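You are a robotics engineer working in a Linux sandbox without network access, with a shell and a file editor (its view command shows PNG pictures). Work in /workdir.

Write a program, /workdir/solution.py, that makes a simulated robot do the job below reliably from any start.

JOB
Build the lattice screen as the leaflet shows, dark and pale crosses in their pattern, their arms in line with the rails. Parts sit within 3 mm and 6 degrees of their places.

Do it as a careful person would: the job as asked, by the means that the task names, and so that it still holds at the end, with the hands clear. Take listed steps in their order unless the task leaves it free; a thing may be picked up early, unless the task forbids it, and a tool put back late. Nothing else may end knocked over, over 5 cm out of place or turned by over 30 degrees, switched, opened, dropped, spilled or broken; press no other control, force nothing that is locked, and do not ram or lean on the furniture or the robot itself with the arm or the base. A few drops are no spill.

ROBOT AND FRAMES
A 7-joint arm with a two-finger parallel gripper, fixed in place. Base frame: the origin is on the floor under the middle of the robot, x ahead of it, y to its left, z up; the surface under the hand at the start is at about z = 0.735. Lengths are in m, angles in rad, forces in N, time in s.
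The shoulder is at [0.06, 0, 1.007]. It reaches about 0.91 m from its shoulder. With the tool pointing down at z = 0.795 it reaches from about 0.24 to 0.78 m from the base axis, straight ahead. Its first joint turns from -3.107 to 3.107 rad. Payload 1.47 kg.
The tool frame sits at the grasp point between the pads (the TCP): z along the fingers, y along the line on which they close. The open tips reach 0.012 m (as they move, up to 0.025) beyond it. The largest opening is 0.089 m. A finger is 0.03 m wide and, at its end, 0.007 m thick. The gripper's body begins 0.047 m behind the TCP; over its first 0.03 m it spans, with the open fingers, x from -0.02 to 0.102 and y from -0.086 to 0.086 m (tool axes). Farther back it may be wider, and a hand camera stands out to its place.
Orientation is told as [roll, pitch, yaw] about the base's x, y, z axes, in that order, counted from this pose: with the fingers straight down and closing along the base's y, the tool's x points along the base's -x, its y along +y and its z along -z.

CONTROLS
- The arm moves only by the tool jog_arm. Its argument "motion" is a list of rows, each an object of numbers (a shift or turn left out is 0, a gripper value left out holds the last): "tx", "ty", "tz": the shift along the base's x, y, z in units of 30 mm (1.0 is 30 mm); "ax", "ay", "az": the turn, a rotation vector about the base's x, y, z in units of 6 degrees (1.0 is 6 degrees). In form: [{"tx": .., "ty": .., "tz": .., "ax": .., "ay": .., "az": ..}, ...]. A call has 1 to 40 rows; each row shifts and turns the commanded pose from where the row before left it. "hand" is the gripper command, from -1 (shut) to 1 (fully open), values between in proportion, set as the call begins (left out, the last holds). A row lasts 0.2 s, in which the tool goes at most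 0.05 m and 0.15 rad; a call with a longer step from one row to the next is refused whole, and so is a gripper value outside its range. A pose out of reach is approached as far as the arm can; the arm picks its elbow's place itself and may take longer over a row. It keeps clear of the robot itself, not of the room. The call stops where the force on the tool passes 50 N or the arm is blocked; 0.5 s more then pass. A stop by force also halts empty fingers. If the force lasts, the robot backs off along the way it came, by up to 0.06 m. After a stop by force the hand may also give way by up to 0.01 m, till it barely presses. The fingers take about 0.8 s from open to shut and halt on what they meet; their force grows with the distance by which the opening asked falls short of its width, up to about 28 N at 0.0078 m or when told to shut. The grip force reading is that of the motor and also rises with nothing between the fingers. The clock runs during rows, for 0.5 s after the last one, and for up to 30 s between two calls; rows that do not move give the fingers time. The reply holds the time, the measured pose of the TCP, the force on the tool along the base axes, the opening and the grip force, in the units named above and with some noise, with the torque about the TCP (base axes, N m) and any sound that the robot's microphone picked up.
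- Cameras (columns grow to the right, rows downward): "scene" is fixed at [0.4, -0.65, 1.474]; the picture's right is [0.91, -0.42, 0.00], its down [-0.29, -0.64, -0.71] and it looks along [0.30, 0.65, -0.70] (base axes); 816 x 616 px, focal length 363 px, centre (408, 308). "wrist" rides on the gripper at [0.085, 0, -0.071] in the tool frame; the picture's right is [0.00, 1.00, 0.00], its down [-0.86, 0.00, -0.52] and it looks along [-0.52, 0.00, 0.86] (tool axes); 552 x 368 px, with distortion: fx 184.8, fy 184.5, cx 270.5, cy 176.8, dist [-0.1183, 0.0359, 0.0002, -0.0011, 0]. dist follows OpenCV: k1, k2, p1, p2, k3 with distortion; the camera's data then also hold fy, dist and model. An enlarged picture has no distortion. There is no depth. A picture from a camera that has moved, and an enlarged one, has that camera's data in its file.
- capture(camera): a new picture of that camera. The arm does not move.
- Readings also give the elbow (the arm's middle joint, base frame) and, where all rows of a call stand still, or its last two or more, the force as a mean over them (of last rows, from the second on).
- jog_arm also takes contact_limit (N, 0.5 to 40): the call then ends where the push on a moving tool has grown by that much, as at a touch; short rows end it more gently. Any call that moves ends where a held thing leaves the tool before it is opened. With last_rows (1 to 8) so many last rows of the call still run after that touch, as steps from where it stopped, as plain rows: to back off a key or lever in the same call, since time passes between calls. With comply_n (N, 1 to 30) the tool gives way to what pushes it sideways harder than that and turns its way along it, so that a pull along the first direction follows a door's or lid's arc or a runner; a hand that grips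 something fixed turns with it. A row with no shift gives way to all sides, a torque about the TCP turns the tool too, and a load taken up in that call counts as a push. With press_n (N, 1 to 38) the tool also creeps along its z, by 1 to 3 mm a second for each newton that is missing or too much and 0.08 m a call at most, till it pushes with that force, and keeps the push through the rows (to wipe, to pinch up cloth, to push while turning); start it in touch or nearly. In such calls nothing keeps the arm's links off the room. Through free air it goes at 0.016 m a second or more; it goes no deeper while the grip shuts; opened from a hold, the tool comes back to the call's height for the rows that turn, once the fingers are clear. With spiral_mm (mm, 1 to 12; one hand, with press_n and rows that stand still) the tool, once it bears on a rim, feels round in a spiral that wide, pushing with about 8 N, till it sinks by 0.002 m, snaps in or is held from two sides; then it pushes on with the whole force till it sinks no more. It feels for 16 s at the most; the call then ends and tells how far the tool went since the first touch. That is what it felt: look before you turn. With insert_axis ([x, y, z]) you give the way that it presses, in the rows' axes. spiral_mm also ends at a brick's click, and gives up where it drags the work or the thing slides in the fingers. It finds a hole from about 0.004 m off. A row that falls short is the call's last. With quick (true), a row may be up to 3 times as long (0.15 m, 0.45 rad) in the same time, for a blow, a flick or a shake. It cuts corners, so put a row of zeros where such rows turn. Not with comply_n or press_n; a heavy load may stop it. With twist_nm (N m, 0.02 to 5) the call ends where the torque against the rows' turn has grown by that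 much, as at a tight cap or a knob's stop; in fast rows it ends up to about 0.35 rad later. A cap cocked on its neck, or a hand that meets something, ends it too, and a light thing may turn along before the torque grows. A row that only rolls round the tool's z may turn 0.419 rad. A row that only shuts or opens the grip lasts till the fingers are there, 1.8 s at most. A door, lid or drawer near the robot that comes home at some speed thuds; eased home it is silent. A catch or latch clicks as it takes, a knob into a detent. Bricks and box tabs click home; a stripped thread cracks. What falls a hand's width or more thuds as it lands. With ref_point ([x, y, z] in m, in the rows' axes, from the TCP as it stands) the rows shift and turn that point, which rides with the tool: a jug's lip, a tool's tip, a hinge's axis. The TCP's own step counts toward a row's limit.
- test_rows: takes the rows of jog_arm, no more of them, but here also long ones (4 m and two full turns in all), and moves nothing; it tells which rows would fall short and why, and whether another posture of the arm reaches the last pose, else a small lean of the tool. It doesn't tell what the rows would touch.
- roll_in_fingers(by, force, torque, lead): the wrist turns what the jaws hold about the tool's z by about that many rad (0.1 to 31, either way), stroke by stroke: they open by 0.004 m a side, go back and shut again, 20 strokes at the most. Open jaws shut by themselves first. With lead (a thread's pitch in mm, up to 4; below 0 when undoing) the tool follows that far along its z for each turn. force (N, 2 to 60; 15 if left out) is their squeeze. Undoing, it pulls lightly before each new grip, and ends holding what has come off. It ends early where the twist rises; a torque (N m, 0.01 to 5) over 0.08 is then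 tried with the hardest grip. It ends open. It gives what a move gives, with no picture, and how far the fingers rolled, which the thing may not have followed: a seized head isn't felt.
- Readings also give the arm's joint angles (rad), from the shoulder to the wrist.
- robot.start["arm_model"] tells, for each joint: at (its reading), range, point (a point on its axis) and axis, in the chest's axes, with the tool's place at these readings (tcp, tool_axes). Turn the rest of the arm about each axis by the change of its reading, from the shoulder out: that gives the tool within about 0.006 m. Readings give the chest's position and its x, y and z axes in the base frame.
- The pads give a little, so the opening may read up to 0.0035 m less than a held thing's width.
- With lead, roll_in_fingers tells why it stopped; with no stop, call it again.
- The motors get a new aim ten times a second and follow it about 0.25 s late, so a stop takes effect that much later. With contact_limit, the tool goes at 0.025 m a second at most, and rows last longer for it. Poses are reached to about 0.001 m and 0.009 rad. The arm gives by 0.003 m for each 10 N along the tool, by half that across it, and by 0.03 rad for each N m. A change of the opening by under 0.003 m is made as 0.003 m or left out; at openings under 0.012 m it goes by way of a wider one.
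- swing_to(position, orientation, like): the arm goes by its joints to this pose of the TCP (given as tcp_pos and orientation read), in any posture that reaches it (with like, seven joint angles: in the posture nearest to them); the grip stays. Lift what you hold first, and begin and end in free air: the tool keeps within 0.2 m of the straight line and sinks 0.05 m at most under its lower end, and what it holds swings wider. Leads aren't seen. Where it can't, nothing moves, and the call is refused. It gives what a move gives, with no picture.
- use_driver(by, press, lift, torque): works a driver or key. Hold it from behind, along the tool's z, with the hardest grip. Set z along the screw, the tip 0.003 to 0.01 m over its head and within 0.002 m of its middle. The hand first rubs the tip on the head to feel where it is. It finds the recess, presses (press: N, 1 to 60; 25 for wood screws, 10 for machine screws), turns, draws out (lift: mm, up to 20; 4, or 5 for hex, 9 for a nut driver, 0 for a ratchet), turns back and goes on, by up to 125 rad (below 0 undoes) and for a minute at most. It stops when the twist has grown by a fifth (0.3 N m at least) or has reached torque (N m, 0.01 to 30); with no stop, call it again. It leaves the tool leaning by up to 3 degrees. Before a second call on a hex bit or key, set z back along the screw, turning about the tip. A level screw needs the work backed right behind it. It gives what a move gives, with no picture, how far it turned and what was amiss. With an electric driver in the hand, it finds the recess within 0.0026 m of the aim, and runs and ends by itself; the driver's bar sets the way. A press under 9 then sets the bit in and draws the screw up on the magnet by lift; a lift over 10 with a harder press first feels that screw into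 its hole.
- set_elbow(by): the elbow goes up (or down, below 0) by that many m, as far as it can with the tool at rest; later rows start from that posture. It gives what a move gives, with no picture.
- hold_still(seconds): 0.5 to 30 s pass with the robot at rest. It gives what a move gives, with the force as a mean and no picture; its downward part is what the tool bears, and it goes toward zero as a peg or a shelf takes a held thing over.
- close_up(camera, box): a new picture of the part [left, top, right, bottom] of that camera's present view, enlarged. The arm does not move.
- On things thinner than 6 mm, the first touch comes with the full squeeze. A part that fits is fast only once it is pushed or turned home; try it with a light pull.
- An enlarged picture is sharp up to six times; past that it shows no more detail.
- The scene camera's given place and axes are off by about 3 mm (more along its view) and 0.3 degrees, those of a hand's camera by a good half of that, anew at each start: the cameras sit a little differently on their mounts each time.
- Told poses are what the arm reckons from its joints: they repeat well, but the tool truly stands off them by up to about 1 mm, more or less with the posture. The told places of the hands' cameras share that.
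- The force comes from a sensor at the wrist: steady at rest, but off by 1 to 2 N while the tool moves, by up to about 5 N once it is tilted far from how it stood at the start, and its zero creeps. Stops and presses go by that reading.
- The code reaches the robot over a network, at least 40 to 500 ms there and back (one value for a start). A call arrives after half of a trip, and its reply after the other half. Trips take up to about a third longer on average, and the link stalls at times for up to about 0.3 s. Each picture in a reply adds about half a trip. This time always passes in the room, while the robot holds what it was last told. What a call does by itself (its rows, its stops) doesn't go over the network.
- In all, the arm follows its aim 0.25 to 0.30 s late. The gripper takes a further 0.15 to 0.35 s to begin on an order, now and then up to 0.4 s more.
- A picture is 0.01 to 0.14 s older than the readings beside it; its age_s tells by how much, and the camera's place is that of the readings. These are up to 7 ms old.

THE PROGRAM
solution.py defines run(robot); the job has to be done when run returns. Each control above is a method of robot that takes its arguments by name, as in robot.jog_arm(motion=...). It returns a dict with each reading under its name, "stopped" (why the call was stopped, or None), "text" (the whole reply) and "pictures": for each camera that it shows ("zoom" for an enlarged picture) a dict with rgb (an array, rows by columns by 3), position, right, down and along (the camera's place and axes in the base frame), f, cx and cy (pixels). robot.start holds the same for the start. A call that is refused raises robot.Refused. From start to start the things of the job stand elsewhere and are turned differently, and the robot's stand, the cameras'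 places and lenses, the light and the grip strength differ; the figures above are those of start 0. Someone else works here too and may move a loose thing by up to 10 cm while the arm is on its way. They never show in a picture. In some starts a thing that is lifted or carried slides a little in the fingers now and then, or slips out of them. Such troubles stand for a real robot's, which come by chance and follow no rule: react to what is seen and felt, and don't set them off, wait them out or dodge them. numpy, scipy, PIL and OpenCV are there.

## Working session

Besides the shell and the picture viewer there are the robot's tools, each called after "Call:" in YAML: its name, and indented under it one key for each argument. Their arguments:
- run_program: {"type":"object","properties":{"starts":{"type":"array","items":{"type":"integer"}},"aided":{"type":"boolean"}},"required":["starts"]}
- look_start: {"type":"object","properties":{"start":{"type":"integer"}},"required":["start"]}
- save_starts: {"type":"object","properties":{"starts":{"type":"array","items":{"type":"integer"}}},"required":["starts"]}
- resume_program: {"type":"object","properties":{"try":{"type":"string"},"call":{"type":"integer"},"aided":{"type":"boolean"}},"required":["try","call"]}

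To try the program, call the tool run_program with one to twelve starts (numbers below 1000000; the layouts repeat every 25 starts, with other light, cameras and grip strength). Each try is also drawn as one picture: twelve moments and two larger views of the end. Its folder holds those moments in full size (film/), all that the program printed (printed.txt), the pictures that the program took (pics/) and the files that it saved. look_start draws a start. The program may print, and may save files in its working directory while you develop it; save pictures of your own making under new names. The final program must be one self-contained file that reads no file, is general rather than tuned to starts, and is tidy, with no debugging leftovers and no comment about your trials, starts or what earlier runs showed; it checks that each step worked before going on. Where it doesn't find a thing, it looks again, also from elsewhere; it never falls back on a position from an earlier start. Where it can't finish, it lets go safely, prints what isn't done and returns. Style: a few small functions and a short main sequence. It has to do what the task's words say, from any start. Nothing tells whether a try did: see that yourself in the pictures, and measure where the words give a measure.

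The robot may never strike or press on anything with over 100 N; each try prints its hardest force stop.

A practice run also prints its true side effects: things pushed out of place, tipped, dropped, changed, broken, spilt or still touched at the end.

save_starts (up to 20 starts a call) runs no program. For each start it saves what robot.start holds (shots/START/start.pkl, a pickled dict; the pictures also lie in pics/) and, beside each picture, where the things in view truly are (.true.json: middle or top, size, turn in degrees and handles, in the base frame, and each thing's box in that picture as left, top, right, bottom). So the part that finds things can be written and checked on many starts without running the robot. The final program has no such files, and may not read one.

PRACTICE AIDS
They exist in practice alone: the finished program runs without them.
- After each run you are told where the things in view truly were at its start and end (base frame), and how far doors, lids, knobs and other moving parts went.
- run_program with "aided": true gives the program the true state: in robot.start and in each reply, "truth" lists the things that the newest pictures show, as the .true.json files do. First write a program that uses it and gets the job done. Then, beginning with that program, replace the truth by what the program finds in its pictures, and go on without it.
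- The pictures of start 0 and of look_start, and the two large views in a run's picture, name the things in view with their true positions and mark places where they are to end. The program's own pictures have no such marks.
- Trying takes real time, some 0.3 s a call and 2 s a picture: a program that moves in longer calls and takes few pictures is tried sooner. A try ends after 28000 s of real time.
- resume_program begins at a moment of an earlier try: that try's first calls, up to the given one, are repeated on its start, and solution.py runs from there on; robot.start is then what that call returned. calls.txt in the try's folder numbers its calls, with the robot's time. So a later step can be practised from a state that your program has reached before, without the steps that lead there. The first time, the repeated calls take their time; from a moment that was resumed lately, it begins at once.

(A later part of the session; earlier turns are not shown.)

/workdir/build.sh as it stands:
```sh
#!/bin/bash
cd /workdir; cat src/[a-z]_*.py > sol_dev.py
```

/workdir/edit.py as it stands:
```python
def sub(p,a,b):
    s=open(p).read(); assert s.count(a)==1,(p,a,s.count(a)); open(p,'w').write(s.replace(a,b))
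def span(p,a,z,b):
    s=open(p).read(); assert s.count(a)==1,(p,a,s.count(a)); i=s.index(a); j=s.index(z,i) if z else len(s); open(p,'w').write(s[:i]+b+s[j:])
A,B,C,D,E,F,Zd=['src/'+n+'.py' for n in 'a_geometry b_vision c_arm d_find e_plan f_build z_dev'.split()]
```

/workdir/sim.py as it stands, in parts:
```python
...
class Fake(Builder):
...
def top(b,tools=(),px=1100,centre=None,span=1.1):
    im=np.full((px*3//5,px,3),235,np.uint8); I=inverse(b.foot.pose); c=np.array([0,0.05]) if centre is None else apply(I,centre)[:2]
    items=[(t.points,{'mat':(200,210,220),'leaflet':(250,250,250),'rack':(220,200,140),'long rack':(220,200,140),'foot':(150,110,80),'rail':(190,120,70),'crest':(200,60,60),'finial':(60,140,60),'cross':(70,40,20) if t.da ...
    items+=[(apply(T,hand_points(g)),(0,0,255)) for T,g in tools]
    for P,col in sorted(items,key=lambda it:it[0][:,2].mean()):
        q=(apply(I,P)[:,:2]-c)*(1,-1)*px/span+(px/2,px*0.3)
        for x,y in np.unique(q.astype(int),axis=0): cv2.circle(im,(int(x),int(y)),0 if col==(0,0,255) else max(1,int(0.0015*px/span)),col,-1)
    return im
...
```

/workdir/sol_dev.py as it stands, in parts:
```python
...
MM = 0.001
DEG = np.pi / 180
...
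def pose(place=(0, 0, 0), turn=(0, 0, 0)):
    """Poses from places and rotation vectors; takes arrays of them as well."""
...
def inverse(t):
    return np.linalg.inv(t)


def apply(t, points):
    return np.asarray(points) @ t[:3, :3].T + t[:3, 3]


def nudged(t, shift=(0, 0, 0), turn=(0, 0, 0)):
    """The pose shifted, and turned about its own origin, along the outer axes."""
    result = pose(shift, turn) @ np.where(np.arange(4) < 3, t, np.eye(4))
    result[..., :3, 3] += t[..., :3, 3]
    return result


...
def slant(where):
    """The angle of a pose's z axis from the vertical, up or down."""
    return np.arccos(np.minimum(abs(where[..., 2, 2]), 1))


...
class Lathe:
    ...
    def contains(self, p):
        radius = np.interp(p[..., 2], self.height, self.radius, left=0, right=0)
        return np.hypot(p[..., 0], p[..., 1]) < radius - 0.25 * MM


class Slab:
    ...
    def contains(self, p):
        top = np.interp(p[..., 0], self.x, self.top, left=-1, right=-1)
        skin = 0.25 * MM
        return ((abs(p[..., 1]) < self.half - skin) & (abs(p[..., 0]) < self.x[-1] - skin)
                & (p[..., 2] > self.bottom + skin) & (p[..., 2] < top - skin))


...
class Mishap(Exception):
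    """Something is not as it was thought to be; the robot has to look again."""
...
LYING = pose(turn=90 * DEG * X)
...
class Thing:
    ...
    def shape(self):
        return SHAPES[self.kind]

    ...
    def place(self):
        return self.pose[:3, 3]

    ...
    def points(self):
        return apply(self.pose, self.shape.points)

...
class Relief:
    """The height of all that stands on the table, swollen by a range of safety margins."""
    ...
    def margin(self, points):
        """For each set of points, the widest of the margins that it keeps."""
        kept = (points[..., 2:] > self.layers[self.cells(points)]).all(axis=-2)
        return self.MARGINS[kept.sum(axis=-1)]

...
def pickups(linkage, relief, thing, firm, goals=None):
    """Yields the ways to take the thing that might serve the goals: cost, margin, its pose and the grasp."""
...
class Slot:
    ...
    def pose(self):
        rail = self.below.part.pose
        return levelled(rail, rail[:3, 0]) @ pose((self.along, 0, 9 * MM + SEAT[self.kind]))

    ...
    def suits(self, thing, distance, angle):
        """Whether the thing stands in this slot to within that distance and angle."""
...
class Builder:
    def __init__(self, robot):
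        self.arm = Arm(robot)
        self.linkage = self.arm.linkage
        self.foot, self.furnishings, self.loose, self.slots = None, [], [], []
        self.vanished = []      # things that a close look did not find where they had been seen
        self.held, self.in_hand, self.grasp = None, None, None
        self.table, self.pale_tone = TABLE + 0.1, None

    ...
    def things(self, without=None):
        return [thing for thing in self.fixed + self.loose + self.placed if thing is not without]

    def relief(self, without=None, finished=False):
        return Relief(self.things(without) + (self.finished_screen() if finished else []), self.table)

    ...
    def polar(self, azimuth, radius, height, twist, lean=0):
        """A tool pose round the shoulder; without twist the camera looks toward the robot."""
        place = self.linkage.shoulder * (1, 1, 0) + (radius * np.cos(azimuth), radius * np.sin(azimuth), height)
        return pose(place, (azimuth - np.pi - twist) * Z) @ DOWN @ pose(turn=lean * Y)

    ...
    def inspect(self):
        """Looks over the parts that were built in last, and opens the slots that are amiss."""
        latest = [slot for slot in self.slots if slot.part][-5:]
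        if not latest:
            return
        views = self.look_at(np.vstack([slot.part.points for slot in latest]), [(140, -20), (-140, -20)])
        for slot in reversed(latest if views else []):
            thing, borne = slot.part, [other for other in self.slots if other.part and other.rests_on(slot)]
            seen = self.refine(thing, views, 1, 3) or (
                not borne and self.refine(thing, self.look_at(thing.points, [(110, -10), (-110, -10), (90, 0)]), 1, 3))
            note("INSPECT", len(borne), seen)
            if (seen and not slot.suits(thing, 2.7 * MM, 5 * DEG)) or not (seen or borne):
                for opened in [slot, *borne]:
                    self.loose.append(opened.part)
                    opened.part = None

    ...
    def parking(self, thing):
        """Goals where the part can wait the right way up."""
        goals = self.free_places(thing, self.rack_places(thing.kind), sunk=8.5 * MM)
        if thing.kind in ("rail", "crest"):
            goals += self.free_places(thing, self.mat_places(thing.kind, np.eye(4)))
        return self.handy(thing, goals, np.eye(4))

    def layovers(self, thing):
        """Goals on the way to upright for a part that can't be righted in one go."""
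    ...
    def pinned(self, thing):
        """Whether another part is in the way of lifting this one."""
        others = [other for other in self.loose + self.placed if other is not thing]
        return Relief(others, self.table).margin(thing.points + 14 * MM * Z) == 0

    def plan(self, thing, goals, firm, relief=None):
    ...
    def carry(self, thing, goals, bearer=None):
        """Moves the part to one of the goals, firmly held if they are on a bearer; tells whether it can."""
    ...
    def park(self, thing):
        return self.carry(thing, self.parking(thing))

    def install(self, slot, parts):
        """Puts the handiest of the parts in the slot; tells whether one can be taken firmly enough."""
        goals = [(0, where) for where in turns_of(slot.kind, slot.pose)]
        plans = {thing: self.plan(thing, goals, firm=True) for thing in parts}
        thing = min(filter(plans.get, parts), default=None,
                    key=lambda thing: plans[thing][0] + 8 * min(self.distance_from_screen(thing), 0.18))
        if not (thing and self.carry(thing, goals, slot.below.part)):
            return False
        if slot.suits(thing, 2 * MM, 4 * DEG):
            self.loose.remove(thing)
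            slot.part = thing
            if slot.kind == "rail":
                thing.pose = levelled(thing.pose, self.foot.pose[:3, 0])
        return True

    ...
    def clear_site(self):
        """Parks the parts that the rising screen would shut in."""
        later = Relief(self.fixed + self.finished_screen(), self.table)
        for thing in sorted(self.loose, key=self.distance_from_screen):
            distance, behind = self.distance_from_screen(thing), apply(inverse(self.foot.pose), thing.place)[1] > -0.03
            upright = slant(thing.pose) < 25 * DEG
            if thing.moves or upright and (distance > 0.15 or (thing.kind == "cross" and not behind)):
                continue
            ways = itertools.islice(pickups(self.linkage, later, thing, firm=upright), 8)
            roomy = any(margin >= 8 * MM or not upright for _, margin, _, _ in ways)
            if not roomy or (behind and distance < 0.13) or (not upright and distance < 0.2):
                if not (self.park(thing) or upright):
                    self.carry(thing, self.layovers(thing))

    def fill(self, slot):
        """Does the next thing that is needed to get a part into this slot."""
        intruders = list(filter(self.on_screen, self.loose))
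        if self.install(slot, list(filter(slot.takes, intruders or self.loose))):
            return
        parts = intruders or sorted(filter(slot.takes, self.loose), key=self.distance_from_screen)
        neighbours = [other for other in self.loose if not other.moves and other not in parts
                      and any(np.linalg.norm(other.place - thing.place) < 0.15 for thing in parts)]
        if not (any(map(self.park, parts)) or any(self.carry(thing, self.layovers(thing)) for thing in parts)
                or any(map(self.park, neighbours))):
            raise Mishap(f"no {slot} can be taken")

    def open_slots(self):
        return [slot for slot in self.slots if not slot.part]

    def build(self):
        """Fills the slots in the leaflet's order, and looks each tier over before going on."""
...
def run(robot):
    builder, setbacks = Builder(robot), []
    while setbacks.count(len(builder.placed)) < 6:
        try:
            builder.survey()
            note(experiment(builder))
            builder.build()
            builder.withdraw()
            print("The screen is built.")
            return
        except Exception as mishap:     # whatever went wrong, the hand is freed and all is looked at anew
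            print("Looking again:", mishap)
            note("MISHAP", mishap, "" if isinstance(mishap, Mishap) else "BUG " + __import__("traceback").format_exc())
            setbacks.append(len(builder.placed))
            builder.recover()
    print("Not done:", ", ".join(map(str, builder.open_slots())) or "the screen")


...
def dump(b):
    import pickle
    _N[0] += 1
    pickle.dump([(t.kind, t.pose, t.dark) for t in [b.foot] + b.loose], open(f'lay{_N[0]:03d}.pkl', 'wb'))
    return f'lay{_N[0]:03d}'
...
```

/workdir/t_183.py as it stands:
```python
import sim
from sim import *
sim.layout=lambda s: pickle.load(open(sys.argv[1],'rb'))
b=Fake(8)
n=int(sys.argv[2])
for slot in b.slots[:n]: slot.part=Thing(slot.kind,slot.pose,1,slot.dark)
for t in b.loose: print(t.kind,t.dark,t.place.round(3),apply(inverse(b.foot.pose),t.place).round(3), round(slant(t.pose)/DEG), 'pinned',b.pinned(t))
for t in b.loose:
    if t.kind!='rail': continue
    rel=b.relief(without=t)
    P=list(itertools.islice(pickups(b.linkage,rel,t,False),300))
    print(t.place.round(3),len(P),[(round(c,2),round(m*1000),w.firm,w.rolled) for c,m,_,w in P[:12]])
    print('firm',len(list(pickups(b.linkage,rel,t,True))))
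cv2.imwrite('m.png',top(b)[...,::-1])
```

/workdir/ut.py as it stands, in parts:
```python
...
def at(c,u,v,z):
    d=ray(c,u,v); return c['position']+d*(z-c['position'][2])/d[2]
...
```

```bash
cd /workdir; grep -n "MISFIT" runs/020_start84/log.txt | cut -c1-100 | head -40; cat runs/0{15,16,17,19,20}_*/log.txt | grep MISFIT | grep cross | awk '{for(i=1;i<=NF;i++) if($i=="cross"){print $(i+2)}}' | python -c "
import sys,numpy as np
a=np.array([float(x) for x in sys.stdin]); print(len(a),np.percentile(a,[50,90,95,99,99.7,100]), (a>3).sum(), (a>2.5).sum())"
cat runs/0{15,16,17,19,20}_*/log.txt | grep MISFIT | grep -v cross | awk '$5>2.5'
```

```text
170:106 MISFIT dark cross 0.5 0.2 [0.3831 0.4966 0.8033]
207:114 MISFIT cross 0.4 3.6 [0.4175 0.461  0.8036]
237:121 MISFIT cross 0.4 0.1 [0.4537 0.4259 0.8036]
268:127 MISFIT dark cross 0.3 0.0 [0.489  0.3906 0.8035]
281:128 MISFIT dark cross 0.4 0.1 [0.489  0.3904 0.8036]
284:128 MISFIT cross 0.4 0.2 [0.4536 0.4257 0.8037]
287:128 MISFIT cross 0.4 3.6 [0.4176 0.4611 0.8038]
290:128 MISFIT dark cross 0.6 0.2 [0.383  0.4964 0.8038]
318:133 MISFIT rail 0.5 0.4 [0.436  0.4437 0.8383]
331:134 MISFIT rail 0.6 0.2 [0.436  0.4439 0.8384]
334:134 MISFIT dark cross 0.4 0.2 [0.4891 0.3905 0.8035]
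337:134 MISFIT cross 0.3 0.2 [0.4536 0.4258 0.8035]
340:134 MISFIT cross 0.2 3.4 [0.4177 0.4612 0.8036]
343:134 MISFIT dark cross 0.5 0.3 [0.383  0.4964 0.8037]
371:140 MISFIT cross 0.9 0.3 [0.3827 0.4959 0.8736]
397:147 MISFIT dark cross 0.4 0.1 [0.4181 0.4607 0.8735]
426:153 MISFIT dark cross 0.4 0.4 [0.4539 0.4259 0.8731]
454:160 MISFIT cross 0.5 0.2 [0.4886 0.3905 0.8734]
466:161 MISFIT cross 0.9 0.1 [0.4884 0.3903 0.8736]
469:161 MISFIT dark cross 0.5 0.2 [0.4534 0.4261 0.8736]
472:161 MISFIT dark cross 0.8 0.3 [0.4179 0.4605 0.8737]
475:161 MISFIT cross 0.7 0.6 [0.3824 0.496  0.8737]
478:162 MISFIT rail 0.6 0.5 [0.436  0.4437 0.8381]
533:178 MISFIT rail 0.4 0.3 [0.4356 0.4439 0.9082]
545:179 MISFIT rail 0.3 0.3 [0.4359 0.444  0.9082]
548:179 MISFIT cross 0.4 0.5 [0.4888 0.3906 0.8734]
551:179 MISFIT dark cross 0.5 0.1 [0.4536 0.4264 0.8735]
554:179 MISFIT dark cross 0.8 0.8 [0.418  0.4609 0.8736]
557:179 MISFIT cross 0.9 0.3 [0.3825 0.4962 0.8737]
584:185 MISFIT dark cross 1.2 0.5 [0.3829 0.4956 0.9433]
620:191 MISFIT cross 0.4 0.2 [0.4179 0.4611 0.9435]
648:197 MISFIT cross 0.4 0.1 [0.4537 0.4262 0.9436]
676:203 MISFIT dark cross 0.6 0.3 [0.4885 0.3908 0.9435]
686:203 MISFIT dark cross 0.5 0.9 [0.4886 0.3907 0.9434]
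689:204 MISFIT cross 0.2 0.2 [0.4536 0.4262 0.9434]
692:204 MISFIT cross 0.4 0.5 [0.4177 0.4612 0.9435]
695:204 MISFIT dark cross 0.6 0.2 [0.3827 0.496  0.9435]
698:204 MISFIT rail 0.2 0.6 [0.4361 0.4439 0.908 ]
756:226 MISFIT rail 0.6 0.2 [0.4358 0.4437 0.9784]
766:227 MISFIT rail 0.3 0.2 [0.4361 0.4438 0.9782]
1126 [ 0.3    0.7    0.8    1.175  3.525 14.8  ] 5 5
```

```bash
cd /workdir; cat src/b_vision.py
```

```text
# ---------------------------------------------------------------- pictures

def sample(image, pixels):
    """The image's values at these pixels, zero outside it."""
    flat = pixels.reshape(-1, 2).astype(np.float32)
    padded = np.pad(flat, ((0, -len(flat) % 1024 or 1024), (0, 0))).reshape(-1, 1024, 2)
    values = cv2.remap(image, padded, None, cv2.INTER_LINEAR).reshape(padded.size // 2, -1)
    return values[:len(flat)].reshape(pixels.shape[:-1] + values.shape[1:])


class View:
    """An undistorted picture of the hand camera with its edge strengths."""

    mount = np.eye(4)       # how the camera truly sits, against its told place

    def __init__(self, rgb, told, f, centre, free):
        """free tells for each pixel how far ahead of the camera the hand blocks the sight."""
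        self.told, self.f, self.centre, self.free = told, f, centre, free.astype(np.float32)
        self.rgb = np.round(rgb).astype(np.uint8)
        level = cv2.GaussianBlur(rgb.mean(axis=2), (0, 0), 4)[..., None] + 25
        gx, gy = (cv2.Sobel(rgb, cv2.CV_32F, *d) / (8 * level) for d in ((1, 0), (0, 1)))
        self.tensor = np.dstack([(gx * gx - gy * gy).sum(2), 2 * (gx * gy).sum(2),
                                 (gx * gx + gy * gy).sum(2)])
        self.faint = max(0.015 ** 2, 6 * np.quantile(self.tensor[..., 2], 0.3))
        self.spreads = {}

    @classmethod
    def taken(cls, picture, gap):
        told = frame(picture["position"], picture["right"], picture["down"], picture["along"])
        told[:3, :3] = Rotation.from_matrix(told[:3, :3]).as_matrix()
        f, centre = picture["f"], np.array([picture["cx"], picture["cy"]]) - 0.5
        height, width = picture["rgb"].shape[:2]
        pixels = grid(np.arange(1.5, height, 4), np.arange(1.5, width, 4))[:, ::-1]
        rays = np.c_[(pixels - centre) / f, np.ones(len(pixels))] @ WRIST_CAMERA[:3, :3].T + 1e-9
        walls = hand_boxes(gap)[:-2] + np.array([-MM, MM]) - WRIST_CAMERA[:3, 3, None]
        hits = walls / rays[:, None, :, None]
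        enter, leave = hits.min(axis=3).max(axis=2), hits.max(axis=3).min(axis=2)
        free = np.where((enter < leave) & (enter > 0), enter, 9).min(axis=1).reshape(-1, (width + 2) // 4)
        free = cv2.resize(free, (width, height), interpolation=cv2.INTER_NEAREST)
        free[:3] = free[-3:] = free[:, :3] = free[:, -3:] = 0
        rgb = cv2.GaussianBlur(picture["rgb"].astype(np.float32), (0, 0), 0.8)
        return cls(rgb, told, f, centre, cv2.erode(free, np.ones((3, 3))))

    def plumb(self, height, step):
        """The same sight by a camera that looks straight down, with pixels of step metres there."""
        eye = self.camera[:3, 3]
        upright = frame(eye, X, -Y, -Z)
        f, half = (eye[2] - height) / step, int(1.4 * (eye[2] - height) / step)
        offsets = (grid(*[np.arange(2 * half)] * 2)[:, ::-1] - half).reshape(2 * half, -1, 2)
        pixels = self.project(apply(upright, np.dstack([offsets / f, np.ones(offsets.shape[:2])])))
        free = sample(self.free, pixels)[..., 0] * (np.linalg.norm(offsets, axis=2) < half)
        x, y, w, h = cv2.boundingRect((free > 1).astype(np.uint8))
        part = np.s_[y:y + h, x:x + w]
        rgb = cv2.remap(np.float32(self.rgb), pixels[part].astype(np.float32), None, cv2.INTER_LINEAR,
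                        borderMode=cv2.BORDER_REPLICATE)
        view = View(rgb, upright @ inverse(View.mount), f, half - np.array([x, y]), free[part])
        view.faint = self.faint * (self.f / f) ** 2
        return view

    def behind(self, things):
        """The same view, in which these things block the sight as well."""
        view = copy.copy(self)
        view.spreads = {}
        for thing in things:
            local = apply(inverse(self.camera) @ thing.pose, thing.shape.points)
            pixels = np.round(self.pixels(local)).astype(int)
            shown = ((pixels >= 0) & (pixels < self.free.shape[::-1])).all(axis=1) & (local[:, 2] > 0.02)
            if shown.any():
                depth = np.full_like(self.free, 9)
                np.minimum.at(depth, tuple(pixels[shown].T[::-1]), local[shown, 2].astype(np.float32) + 3 * MM)
                width = 2 * round(1.6 * MM * self.f / np.median(local[shown, 2])) + 1
                view.free = np.minimum(view.free, cv2.erode(depth, np.ones((width, width))))
        return view

    @property
    def camera(self):
        return self.told @ View.mount

    def pixels(self, local):
        return self.centre + self.f * local[..., :2] / np.maximum(local[..., 2:], 1e-3)

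    def project(self, points):
        return self.pixels(apply(inverse(self.camera), points))

    def sees(self, points):
        local = apply(inverse(self.camera), points)
        return sample(self.free, self.pixels(local))[..., 0] > np.maximum(local[..., 2], 0.01)

    def scale(self, point):
        """Pixels to a metre at that point."""
        return self.f / max(apply(inverse(self.camera), point)[2], 0.02)

    def answers(self, slack):
        """For each of eight directions, how clearly such an edge lies within slack pixels."""
        slack = int(np.clip(round(slack), 0, 12))
        if slack not in self.spreads:
            energy, free = self.tensor[..., 2:] + 1e-12, self.free[..., None] > 1
            angles = np.arange(8) * np.pi / 4
            aligned = self.tensor[..., :2] @ np.float32([np.cos(angles), np.sin(angles)]) / energy
            edges = np.maximum(2 * aligned - 1, 0) * energy / (energy + 1.5 * self.faint) * free
            disc = cv2.getStructuringElement(cv2.MORPH_ELLIPSE, (2 * slack + 1,) * 2)
            spread = cv2.GaussianBlur(cv2.dilate(edges.astype(np.float32), disc), (0, 0), 0.5 + 0.4 * slack)
            spread -= 0.9 * cv2.blur(spread, (9 + 4 * slack,) * 2)
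            self.spreads[slack] = (100 * spread * free).astype(np.int8).transpose(2, 0, 1)
        return self.spreads[slack]


def picture_normals(points, tangents):
    """Unit normals in the picture of edges that are given in the camera's frame."""
    along = tangents[..., :2] * points[..., 2:] - points[..., :2] * tangents[..., 2:]
    return unit(np.stack([-along[..., 1], along[..., 0]], -1))


def doubled(normals):
    x, y = normals[..., 0], normals[..., 1]
    return np.stack([x * x - y * y, 2 * x * y], -1)


def match_edges(view, shape, where, reach):
    """Seeks the picture's edge across each outline sample, up to reach metres off.

    Gives the samples in the camera's frame, how each pixel offset changes with its sample's
    place, the offsets found, and their clearness from 0 to 1.
    """
    to_camera = inverse(view.camera) @ where
    edges = shape.outline(inverse(to_camera)[:3, 3])
    points, tangents = apply(to_camera, edges[:, :3]), edges[:, 3:] @ to_camera[:3, :3].T
    kept = view.sees(apply(where, edges[:, :3])) & (abs((unit(points) * tangents).sum(1)) < 0.97)
    points, tangents = points[kept], tangents[kept]
    normals = picture_normals(points, tangents)
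    span = max(reach * view.scale(where[:3, 3]), 2.5)
    steps = np.arange(-np.ceil(span), np.ceil(span) + 0.1, 0.5)
    found = sample(view.tensor, view.pixels(points)[:, None] + normals[:, None] * steps[:, None])
    aligned = (found[..., :2] * doubled(normals)[:, None]).sum(-1)
    strength = np.maximum(aligned - 0.6 * found[..., 2], 0) / 0.4
    peak = (strength[:, 1:-1] >= strength[:, :-2]) & (strength[:, 1:-1] > strength[:, 2:])
    clear = strength[:, 1:-1] / (strength[:, 1:-1] + view.faint) * peak
    best = np.argmax(clear * strength[:, 1:-1] ** 0.1 * np.exp(-(steps[1:-1] / span) ** 2), axis=1)
    rows = np.arange(len(points))
    left, middle, right = (np.sqrt(strength[rows, best + k]) for k in range(3))
    between = np.clip((left - right) / (left - 2 * middle + right - 1e-9) / 2, -0.5, 0.5)
    slopes = np.c_[normals, -(normals * points[:, :2]).sum(1) / points[:, 2]] * view.f / points[:, 2:]
    return points, slopes, steps[best + 1] + between / 2, clear[rows, best]


def edge_equations(view, shape, where, reach):
    """Weighted equations in a nudge of the part (six unknowns) and of the camera (six more)."""
    points, slopes, offsets, clear = match_edges(view, shape, where, reach)
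    scale = view.scale(where[:3, 3])
    outer = slopes @ view.camera[:3, :3].T
    arms = apply(view.camera, points) - where[:3, 3]
    rows = np.hstack([outer, np.cross(arms, outer), -slopes, -np.cross(points, slopes)])
    weights = np.sqrt(clear) / (1 + (offsets / max(reach * scale / 2.5, 0.9)) ** 2) / 3
    agree = clear * np.exp(-(offsets / max(0.4 * MM * scale, 1.0)) ** 2)
    return rows * weights[:, None], offsets * weights, agree


def fit(shape, where, views, shift=20, turn=30, axes=np.eye(4), reaches=(2.5, 2, 1.5, 1, 0.7, 0.7)):
    """Refines a pose on the pictures. Gives it and the share of its outline that they bear out.

    shift (mm) and turn (degrees) tell how far off the given pose may be, along each of the axes.
    """
    start, agree = where, np.zeros(0)
    doubt = np.r_[np.ones(3) * shift * MM, np.ones(3) * turn * DEG]
    trust = np.kron(np.eye(2), axes[:3, :3].T) / doubt[:, None]
    for reach in reaches:
        sets = [edge_equations(view, shape, where, reach * MM) for view in views]
        rows, offsets, agree = (np.concatenate(column) for column in zip(*sets))
        step = np.linalg.lstsq(np.vstack([rows[:, :6], trust]),
                               np.r_[offsets, trust @ np.concatenate(difference(where, start))],
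                               rcond=None)[0]
        where = nudged(where, step[:3], step[3:])
    return where, agree.sum() / max(len(agree), 100)


def calibrate(sightings, reaches=(7, 6, 5, 4, 3, 3, 2, 2, 1.5, 1, 0.7, 0.7)):
    """Fits the camera's mount together with the poses of (shape, pose, views) sightings."""
    poses = [where for _, where, _ in sightings]
    doubt = np.array([3 * MM, 3 * MM, 7 * MM] + [0.4 * DEG] * 3)
    for reach in reaches:
        size = 6 * len(poses) + 6
        normal, right = np.eye(size), np.zeros(size)
        for i, (shape, _, views) in enumerate(sightings):
            at = np.r_[6 * i:6 * i + 6, size - 6:size]
            for view in views:
                rows, offsets, _ = edge_equations(view, shape, poses[i], reach * MM)
                normal[np.ix_(at, at)] += rows.T @ rows / 10
                right[at] += rows.T @ offsets / 10
        normal[-6:, -6:] += np.diag(doubt ** -2.0)
        right[-6:] -= np.concatenate(difference(np.eye(4), View.mount)) / doubt ** 2
        steps = np.linalg.solve(normal, right).reshape(-1, 2, 3)
        poses = [nudged(where, *step) for where, step in zip(poses, steps)]
        View.mount = View.mount @ pose(*steps[-1])
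    return poses


def sketched(view, shape, poses):
    """Pixels and edge directions of the shape's sketch in each of many poses."""
    local = (inverse(view.camera) @ poses).astype(np.float32)
    turns, places = local[:, :3, :3], local[:, None, :3, 3]
    sketch = shape.sketch(unit(-(places @ turns)[:, 0]))
    points = sketch[..., :3] @ turns.transpose(0, 2, 1) + places
    normals = picture_normals(points, sketch[..., 3:] @ turns.transpose(0, 2, 1))
    directions = np.round(np.arctan2(normals[..., 1], normals[..., 0]) * 8 / np.pi).astype(int) % 8
    return np.round(view.pixels(points)).astype(int), directions


def rate(shape, poses, views, slack):
    """How well each of many poses lays the outline on the pictures' edges."""
    total, count = np.zeros(len(poses)), np.zeros(len(poses))
    for view in views:
        pixels, directions = sketched(view, shape, poses)
        x, y = np.clip(pixels, 0, np.array(view.free.shape[::-1]) - 1).transpose(2, 0, 1)
        total += view.answers(slack * view.scale(poses[0, :3, 3]))[directions, y, x].sum(1) / 100
        count += (view.free[y, x] > 1).sum(1)
    return total / np.maximum(count, 0.6 * Shape.SAMPLES * min(len(views), 2))


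def climb(shape, where, views, shift, turn, slacks=(2, 2, 1, 1)):
    """Moves a rough pose uphill by random trials of shrinking spread; gives it and its rating."""
    random = np.random.default_rng(0)
    for round_, slack in enumerate(slacks):
        trials = random.normal(size=(2, 120, 3)) * random.random((2, 120, 1)) * 0.7 ** round_
        trials[:, 0] = 0
        poses = nudged(where, trials[0] * shift, trials[1] * turn)
        ratings = rate(shape, poses, views, slack * MM)
        where = poses[ratings.argmax()]
    return where, ratings.max()


def match(kind, where, views, *doubts, play=90):
    """Fits a thing to the pictures, as fit does; a cross's arms are sought up to play degrees round its spindle."""
    best = fit(SHAPES[kind], where, views, *doubts)
    if kind == "cross":
        angles = np.arange(-play, play, 3) * DEG
        spins = best[0] @ pose(turn=np.outer(angles, Z))
        spin = rate(SHAPES["arms"], spins, views, MM).argmax()
        if abs(angles[spin]) > 2 * DEG:
            best = max(best, fit(SHAPES[kind], spins[spin], views, *doubts), key=lambda result: result[1])
    return best
```

```bash
cd /workdir; cat > /tmp/e1.py <<'EOF'
from edit import *
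sub(F,'''        others = [other for other in self.loose + self.placed if other is not thing]
        return Relief(others, self.table).margin(thing.points + 14 * MM * Z) == 0
''','''        lifted = thing.points[::2] + np.arange(0, 0.25, 4 * MM)[:, None, None] * Z
        clashes = np.zeros(len(lifted))
        for other in self.placed + self.loose * self.wary:
            if other is not thing and np.linalg.norm((other.place - thing.place)[:2]) < other.shape.size + thing.shape.size:
                clashes += other.shape.contains(apply(inverse(other.pose), lifted)).sum(axis=1)
        return clashes.max() > clashes[0] + 1
''')
sub(F,'''        self.held, self.in_hand, self.grasp = None, None, None
''','''        self.wary = True        # whether a part is left alone while a loose one leans over it
        self.held, self.in_hand, self.grasp = None, None, None
''')
sub(F,'''        if not (any(map(self.park, parts)) or any(self.carry(thing, self.layovers(thing)) for thing in parts)
                or any(map(self.park, neighbours))):
            raise Mishap(f"no {slot} can be taken")
''','''        self.wary = self.shift(parts) or self.shift(neighbours)
        if not self.wary:
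            raise Mishap(f"no {slot} can be taken")
''')
sub(F,'''    def install(self, slot, parts):''','''    def shift(self, things):
        """Moves one of the things to where it waits upright, or on its way there; tells whether it can."""
        return any(map(self.park, things)) or any(self.carry(thing, self.layovers(thing)) for thing in things)

    def install(self, slot, parts):''')
sub(F,'''                if not (self.park(thing) or upright):
                    self.carry(thing, self.layovers(thing))
''','''                (self.park if upright else self.shift)(thing)
''') if False else None
sub(F,'slot.suits(thing, 2 * MM, 4 * DEG)','slot.suits(thing, 2 * MM, 3 * DEG)')
sub(F,'slot.suits(thing, 2.7 * MM, 5 * DEG)','slot.suits(thing, 2.7 * MM, 4.5 * DEG)')
sub(F,'setbacks.count(len(builder.placed)) < 6','setbacks.count(len(builder.placed)) < 8')
EOF
PYTHONPATH=. python /tmp/e1.py; ./build.sh; cat >> t_183.py <<'EOF'
import time; t=time.time(); msg=''
try: b.build()
except Mishap as m: msg=m
print(len(b.open_slots()),msg,*b.story, time.time()-t)
EOF
python t_183.py runs/020_start183/lay166.pkl 9 | cut -c1-400; cat t_cov.py
```

```text
cross True [-0.115  0.74   0.746] [-0.45  -0.131 -0.024] 90 pinned False
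finial False [0.69  0.311 0.745] [ 0.422  0.137 -0.024] 88 pinned False
cross False [0.145 0.4   0.778] [-0.026 -0.186  0.009] 0 pinned False
cross False [0.434 0.218 0.759] [ 0.307 -0.11  -0.01 ] 75 pinned False
cross True [-0.068  0.607  0.778] [-0.323 -0.191  0.009] 0 pinned False
rail False [-0.01   0.766  0.753] [-0.395 -0.038 -0.016] 5 pinned False
crest False [0.528 0.386 0.773] [0.254 0.075 0.003] 0 pinned False
finial False [0.076 0.519 0.77 ] [-0.159 -0.151  0.001] 1 pinned False
rail False [0.126 0.688 0.754] [-0.243  0.003 -0.016] 1 pinned False
[-0.01   0.766  0.753] 78 [(np.float64(3.68), 2, False, True), (np.float64(3.68), 2, False, True), (np.float64(3.89), 4, False, True), (np.float64(3.89), 4, False, True), (np.float64(4.02), 2, False, True), (np.float64(4.02), 2, False, True), (np.float64(4.03), 2, False, True), (np.float64(4.03), 2, False, True), (np.float64(4.08), 8, False, True), (np.float64(4.08), 8, False, True), (np.float64(4
firm 0
[0.126 0.688 0.754] 300 [(np.float64(0.16), 4, True, False), (np.float64(0.16), 4, True, False), (np.float64(0.36), 8, True, False), (np.float64(0.36), 8, True, False), (np.float64(1.09), 4, True, False), (np.float64(1.09), 4, True, False), (np.float64(1.23), 4, True, False), (np.float64(1.42), 4, True, False), (np.float64(1.6), 4, False, False), (np.float64(1.6), 4, False, False), (np.float64(1.6
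firm 8
0  rai1/8>S0/8 cro15/8>S15/14 cro0/22>S0/14 cro*46/4>P30/22 cro0/22>S0/14 cro*15/2>P15/2 cro*45/4>P45/22 cro0/22>S0/14 rai*13/8>P0/8 rai0/8>S0/8 cre0/8>S0/8 fin1/14>S0/8 fin*15/4>P17/4 fin*60/2>P30/8 fin0/14>S0/8 123.11853909492493
from sim import *
kind,rest,n,seed=sys.argv[1],sys.argv[2],int(sys.argv[3]),int(sys.argv[4]); rmin=float(sys.argv[5]) if len(sys.argv)>5 else 0
rng=np.random.default_rng(seed); bad=0; t0=time.time()
for i in range(n):
    b=Fake(int(rng.choice([0,1,2,6,8]))); b.loose=[]
    k={'finial':16,'crest':15,'cross':int(rng.choice([0,6,11])),'rail':int(rng.choice([4,9,14]))}[kind]
    rel=b.relief(); R=LYING if rest=='lying' else np.eye(4); skin=apply(R,SHAPES[kind].skin)
    while True:
        u,v,a=rng.uniform(-.5,.5),rng.uniform(-.2,.2),rng.uniform(0,360)
        lev=-0.025 if abs(u)<0.385 else -0.034
        T=b.foot.pose@pose((u,v,lev-skin[:,2].min()),a*DEG*Z)@R; th=Thing(kind,T,1,b.slots[k].dark); r=np.linalg.norm((T[:3,3]-b.linkage.shoulder)[:2])
        P=th.points; h=rel.layers[rel.cells(P)][:,0]-1.5*MM
        if rmin<r<0.83 and (h<P[:,2].min()+1*MM).all(): break
    b.loose=[th]; b.slots=b.slots[:k+1]+[s for s in b.slots[k+1:]]; msg=''
    try:
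        b.clear_site()
        for sl in b.slots[:k]: sl.part=Thing(sl.kind,sl.pose)
        b.arm.tool=b.arm.aim=b.polar(0.8,0.4,1.15,-90*DEG)
        for _ in range(6):
            if b.slots[k].part: break
            b.fill(b.slots[k])
    except Mishap as m: msg=str(m)
    if not b.slots[k].part:
        bad+=1; az=np.degrees(np.arctan2(*(T[:3,3]-b.linkage.shoulder)[1::-1])); ax=T[:3,2] if kind in('finial','cross') else T[:3,0]
        print('FAIL k',k,'u %.3f v %.3f a %.0f r %.3f axis-vs-radial %.0f'%(u,v,a,r,(np.degrees(np.arctan2(ax[1],ax[0]))-az+180)%360-180),msg,b.story,flush=True)
print(kind,rest,'bad',bad,'of',n,round(time.time()-t0),'s')
```

```bash
cd /workdir; cat > t_drop.py <<'EOF'
"""Whole builds with perfect vision, in which held parts fall and come to rest among the others."""
from sim import *
import traceback
def heightmap(b,without):
    H=np.full((1600,1600),b.table,np.float32)
    for t in b.things(without):
        P=t.points; c=np.clip(((P[:,:2]+0.5)/MM).astype(int),0,1599); np.maximum.at(H,(c[:,0],c[:,1]),P[:,2].astype(np.float32))
    return cv2.erode(cv2.dilate(H,np.ones((4,4))),np.ones((3,3)))
def rest(b,th,xy,rng):
    H=heightmap(b,th); sk=th.shape.points[::2]
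    def seat(T):
        P=apply(T,sk); c=np.clip(((P[:,:2]+0.5)/MM).astype(int),0,1599); return nudged(T,(H[c[:,0],c[:,1]]-P[:,2]).max()*Z)
    if th.kind=='rail':
        x=th.pose[:3,0]; R=pose(turn=(np.arctan2(x[1],x[0])+rng.normal()*0.4)*Z)@(LYING if rng.random()<0.15 else np.eye(4))
    else: R=pose(turn=rng.uniform(0,6.28)*Z)@LYING@pose(turn=(rng.uniform(0,6.28) if th.kind=='finial' else 0)*Z)
    T=seat(nudged(R,np.r_[xy,0.8]))
    for i in range(500):
        s=rng.random()**2
        U=seat(nudged(T,rng.normal(size=3)*s*3*MM,rng.normal(size=3)*s*6*MM/th.shape.size))
        if U[2,3]<T[2,3]-0.02*MM: T=U
    return T
class Dropper(Fake):
    def look_at_held(self,*a,**k):
        Fake.look_at_held(self)
        if not a and self.rng.random()<self.p:
            th=self.held; rng=self.rng
            for _ in range(50):
                share=rng.random()**3*0.9
                xy=th.place[:2]*(1-share)+self.foot.place[:2]*share+rng.normal(size=2)*(0.012 if th.kind=='rail' else 0.03)
                T=rest(self,th,xy,rng); q=apply(inverse(self.foot.pose),T[:3,3])
                if q[1]>-0.2 and q[2]<0.02 and np.linalg.norm((T[:3,3]-self.linkage.shoulder)[:2])<0.84: break
            self.held=None; self.loose.append(Thing(th.kind,T,1,th.dark)); self.drops+=1
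            self.story[-1]+=f'!DROP({q[0]:.3f},{q[1]:.3f},{q[2]:.3f},{slant(T)/DEG:.0f})'
            raise Mishap('drop')
    def survey(self):
        for t in self.loose: t.moves=min(t.moves,1)
        self.arm.gap=0.089; self.arm.tool=self.arm.aim=self.polar(1.6,0.45,1.08,90*DEG)
if __name__=='__main__':
  for seed in eval(sys.argv[1]):
    t=time.time(); b=Dropper(seed%12); b.rng=np.random.default_rng(seed); b.p=0.16; b.drops=0; setbacks=[]; msgs=[]
    while b.open_slots() and len(msgs)<3:
        try: b.survey(); b.build()
        except Exception as m:
            if str(m)!='drop':
                msgs.append(str(m) if isinstance(m,Mishap) else traceback.format_exc())
                pickle.dump(([(t.kind,t.pose,t.dark) for t in [b.foot]+b.loose+[b.held]*bool(b.held)],len(b.placed),seed),open(f'drops/{seed}.pkl','wb'))
                if b.held: msgs.append('HELD'); break
    print(seed,'OK' if not b.open_slots() else 'FAIL',f'{time.time()-t:.0f}s drops',b.drops,'placed',len(b.placed),msgs,*([x for x in b.story if '!' in x] if msgs else []),flush=True)
EOF
mkdir -p drops; export OMP_NUM_THREADS=1; cp sol_dev.py /tmp/keep.py
(timeout 3000 python t_drop.py "range(0,60,2)" > a.txt 2>&1 &) ; (timeout 3000 python t_drop.py "range(1,60,2)" > b.txt 2>&1 &); sleep 570; cat a.txt b.txt
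```

```text
0 OK 88s drops 3 placed 18 []
2 OK 129s drops 6 placed 18 []
4 FAIL 55s drops 2 placed 13 ['no dark cross can be taken', 'no dark cross can be taken', 'no dark cross can be taken'] cro0/14!DROP(-0.161,-0.050,-0.015,90) cro1/14!DROP(0.073,-0.100,-0.015,87)
6 OK 79s drops 2 placed 18 []
1 OK 116s drops 8 placed 18 []
3 OK 128s drops 9 placed 18 []
5 FAIL 130s drops 6 placed 16 ['no finial can be taken', 'no finial can be taken', 'no finial can be taken'] cro0/14!DROP(-0.195,-0.081,-0.003,87) cro*45/4!DROP(0.298,0.002,-0.015,89) cre0/8!DROP(0.293,0.158,-0.018,90) fin0/14!DROP(0.148,0.048,-0.016,87) fin1/8!DROP(0.364,-0.178,-0.016,87) fin0/14!DROP(0.301,0.108,-0.016,87)
7 OK 68s drops 2 placed 18 []
```

```bash
cd /workdir; cat > t_see.py <<'EOF'
import sim
from sim import *
def load(seed):
    L,n,_=pickle.load(open(f'drops/{seed}.pkl','rb'))
    keep=sim.layout; sim.layout=lambda s:L[:1]; b=Fake(seed%12); sim.layout=keep
    for slot in b.slots[:n]: slot.part=Thing(slot.kind,slot.pose,1,slot.dark)
    b.loose=[Thing(k,T,1,d) for k,T,d in L[1:]]; b.arm.tool=b.arm.aim=b.polar(1.6,0.45,1.08,90*DEG)
    return b
if __name__=='__main__':
    ims=[]
    for seed in eval(sys.argv[1]):
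        b=load(seed); slot=b.open_slots()[0]; im=top(b,px=800,span=1.0)
        for t in filter(slot.takes,b.loose):
            rel=b.relief(without=t); P=list(itertools.islice(pickups(b.linkage,rel,t,False),200))
            print(seed,t.kind,apply(inverse(b.foot.pose),t.place).round(3),'r %.3f'%np.linalg.norm((t.place-b.linkage.shoulder)[:2]),'slant',round(slant(t.pose)/DEG),'pinned',b.pinned(t),'pickups',len(P),'park',len(b.parking(t)),'lay',len(b.layovers(t)))
            q=(apply(inverse(b.foot.pose),t.place)[:2]-(0,0.05))*(1,-1)*800+(400,240); cv2.circle(im,tuple(q.astype(int)),36,(255,0,0),1)
        cv2.putText(im,str(seed),(5,20),0,0.7,(0,0,0)); ims.append(im[130:])
    while len(ims)%2: ims.append(ims[0]*0)
    cv2.imwrite('m.png',np.vstack([np.hstack(ims[i:i+2]) for i in range(0,len(ims),2)])[...,::-1])
EOF
sleep 500; cat a.txt b.txt | cut -c1-150; OMP_NUM_THREADS=1 python t_see.py "[$(ls drops | sed 's/.pkl//' | tr '\n' ',')]"
```

```text
0 OK 88s drops 3 placed 18 []
2 OK 129s drops 6 placed 18 []
4 FAIL 55s drops 2 placed 13 ['no dark cross can be taken', 'no dark cross can be taken', 'no dark cross can be taken'] cro0/14!DROP(-0.161,-0.050,-0.
6 OK 79s drops 2 placed 18 []
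8 FAIL 251s drops 7 placed 17 ['no finial can be taken', 'no finial can be taken', 'no finial can be taken'] cro1/14!DROP(-0.218,-0.021,-0.015,86) cro
10 FAIL 108s drops 4 placed 15 ['no crest can be taken', 'no crest can be taken', 'no crest can be taken'] cro0/8!DROP(0.216,-0.040,-0.015,86) cro0/4!
12 FAIL 61s drops 5 placed 12 ['no cross can be taken', 'no cross can be taken', 'no cross can be taken'] cro0/22!DROP(0.058,-0.073,-0.015,90) cro*35/
14 FAIL 71s drops 3 placed 11 ['there is no free way', 'HELD'] rai6/8!DROP(0.230,0.022,-0.016,0) cro0/14!DROP(0.198,-0.060,-0.014,89) cro0/22!DROP(-0.
16 FAIL 95s drops 4 placed 15 ['no crest can be taken', 'no crest can be taken', 'no crest can be taken'] cre1/4!DROP(0.213,0.117,-0.018,90) cro0/22!D
18 OK 116s drops 4 placed 18 []
1 OK 116s drops 8 placed 18 []
3 OK 128s drops 9 placed 18 []
5 FAIL 130s drops 6 placed 16 ['no finial can be taken', 'no finial can be taken', 'no finial can be taken'] cro0/14!DROP(-0.195,-0.081,-0.003,87) cro
7 OK 68s drops 2 placed 18 []
9 FAIL 139s drops 6 placed 17 ['no finial can be taken', 'no finial can be taken', 'no finial can be taken'] cro0/22!DROP(-0.058,-0.121,-0.015,86) rai
11 FAIL 101s drops 3 placed 17 ['no finial can be taken', 'no finial can be taken', 'no finial can be taken'] fin0/4!DROP(-0.029,0.124,-0.016,87) cro0
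13 OK 78s drops 3 placed 18 []
15 FAIL 80s drops 3 placed 13 ['no dark cross can be taken', 'no dark cross can be taken', 'no dark cross can be taken'] cro0/22!DROP(0.107,-0.076,-0.
17 OK 81s drops 1 placed 18 []
19 OK 95s drops 7 placed 18 []
10 crest [ 0.205  0.032 -0.018] r 0.584 slant 90 pinned False pickups 0 park 425 lay 728
11 finial [-0.029  0.124 -0.016] r 0.677 slant 87 pinned False pickups 0 park 360 lay 982
12 cross [ 0.036 -0.063 -0.01 ] r 0.466 slant 73 pinned False pickups 0 park 336 lay 680
14 cross [ 0.451  0.117 -0.024] r 0.721 slant 90 pinned False pickups 77 park 360 lay 636
14 cross [-0.089  0.037  0.02 ] r 0.534 slant 88 pinned False pickups 88 park 360 lay 628
15 cross [ 0.107 -0.076 -0.015] r 0.505 slant 87 pinned False pickups 0 park 312 lay 592
16 crest [ 0.213  0.117 -0.018] r 0.706 slant 90 pinned False pickups 0 park 333 lay 560
4 cross [-0.161 -0.05  -0.015] r 0.589 slant 90 pinned False pickups 0 park 264 lay 696
5 finial [ 0.148  0.048 -0.016] r 0.537 slant 87 pinned False pickups 0 park 360 lay 1144
5 finial [ 0.301  0.108 -0.016] r 0.640 slant 87 pinned False pickups 0 park 360 lay 440
8 finial [ 0.086  0.031 -0.003] r 0.572 slant 83 pinned False pickups 0 park 358 lay 406
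9 finial [ 0.245  0.106 -0.016] r 0.713 slant 87 pinned False pickups 0 park 336 lay 1058
```

```bash
cd /workdir; cat a.txt b.txt | cut -c1-110; pgrep -af t_drop
```

```text
0 OK 88s drops 3 placed 18 []
2 OK 129s drops 6 placed 18 []
4 FAIL 55s drops 2 placed 13 ['no dark cross can be taken', 'no dark cross can be taken', 'no dark cross can b
6 OK 79s drops 2 placed 18 []
8 FAIL 251s drops 7 placed 17 ['no finial can be taken', 'no finial can be taken', 'no finial can be taken'] c
10 FAIL 108s drops 4 placed 15 ['no crest can be taken', 'no crest can be taken', 'no crest can be taken'] cro
12 FAIL 61s drops 5 placed 12 ['no cross can be taken', 'no cross can be taken', 'no cross can be taken'] cro0
14 FAIL 71s drops 3 placed 11 ['there is no free way', 'HELD'] rai6/8!DROP(0.230,0.022,-0.016,0) cro0/14!DROP(
16 FAIL 95s drops 4 placed 15 ['no crest can be taken', 'no crest can be taken', 'no crest can be taken'] cre1
18 OK 116s drops 4 placed 18 []
20 OK 173s drops 6 placed 18 []
22 OK 83s drops 4 placed 18 []
24 OK 85s drops 4 placed 18 []
26 OK 85s drops 3 placed 18 []
28 OK 107s drops 6 placed 18 []
30 FAIL 79s drops 2 placed 11 ['no cross can be taken', 'no cross can be taken', 'no cross can be taken'] cro0
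32 OK 130s drops 3 placed 18 []
34 FAIL 45s drops 2 placed 12 ['no cross can be taken', 'no cross can be taken', 'no cross can be taken'] fin8
36 FAIL 135s drops 7 placed 17 ['no finial can be taken', 'no finial can be taken', 'no finial can be taken'] 
38 OK 86s drops 3 placed 18 []
40 FAIL 57s drops 3 placed 13 ['no dark cross can be taken', 'no dark cross can be taken', 'no dark cross can 
1 OK 116s drops 8 placed 18 []
3 OK 128s drops 9 placed 18 []
5 FAIL 130s drops 6 placed 16 ['no finial can be taken', 'no finial can be taken', 'no finial can be taken'] c
7 OK 68s drops 2 placed 18 []
9 FAIL 139s drops 6 placed 17 ['no finial can be taken', 'no finial can be taken', 'no finial can be taken'] c
11 FAIL 101s drops 3 placed 17 ['no finial can be taken', 'no finial can be taken', 'no finial can be taken'] 
13 OK 78s drops 3 placed 18 []
15 FAIL 80s drops 3 placed 13 ['no dark cross can be taken', 'no dark cross can be taken', 'no dark cross can 
17 OK 81s drops 1 placed 18 []
19 OK 95s drops 7 placed 18 []
21 FAIL 96s drops 5 placed 12 ['no cross can be taken', 'no cross can be taken', 'no cross can be taken'] cro1
23 OK 90s drops 1 placed 18 []
25 OK 100s drops 5 placed 18 []
27 OK 100s drops 3 placed 18 []
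29 OK 108s drops 4 placed 18 []
31 FAIL 64s drops 3 placed 12 ['no cross can be taken', 'no cross can be taken', 'no cross can be taken'] cro*
33 FAIL 66s drops 3 placed 13 ['no dark cross can be taken', 'no dark cross can be taken', 'no dark cross can 
5068 timeout 3000 python t_drop.py range(0,60,2)
5070 timeout 3000 python t_drop.py range(1,60,2)
```

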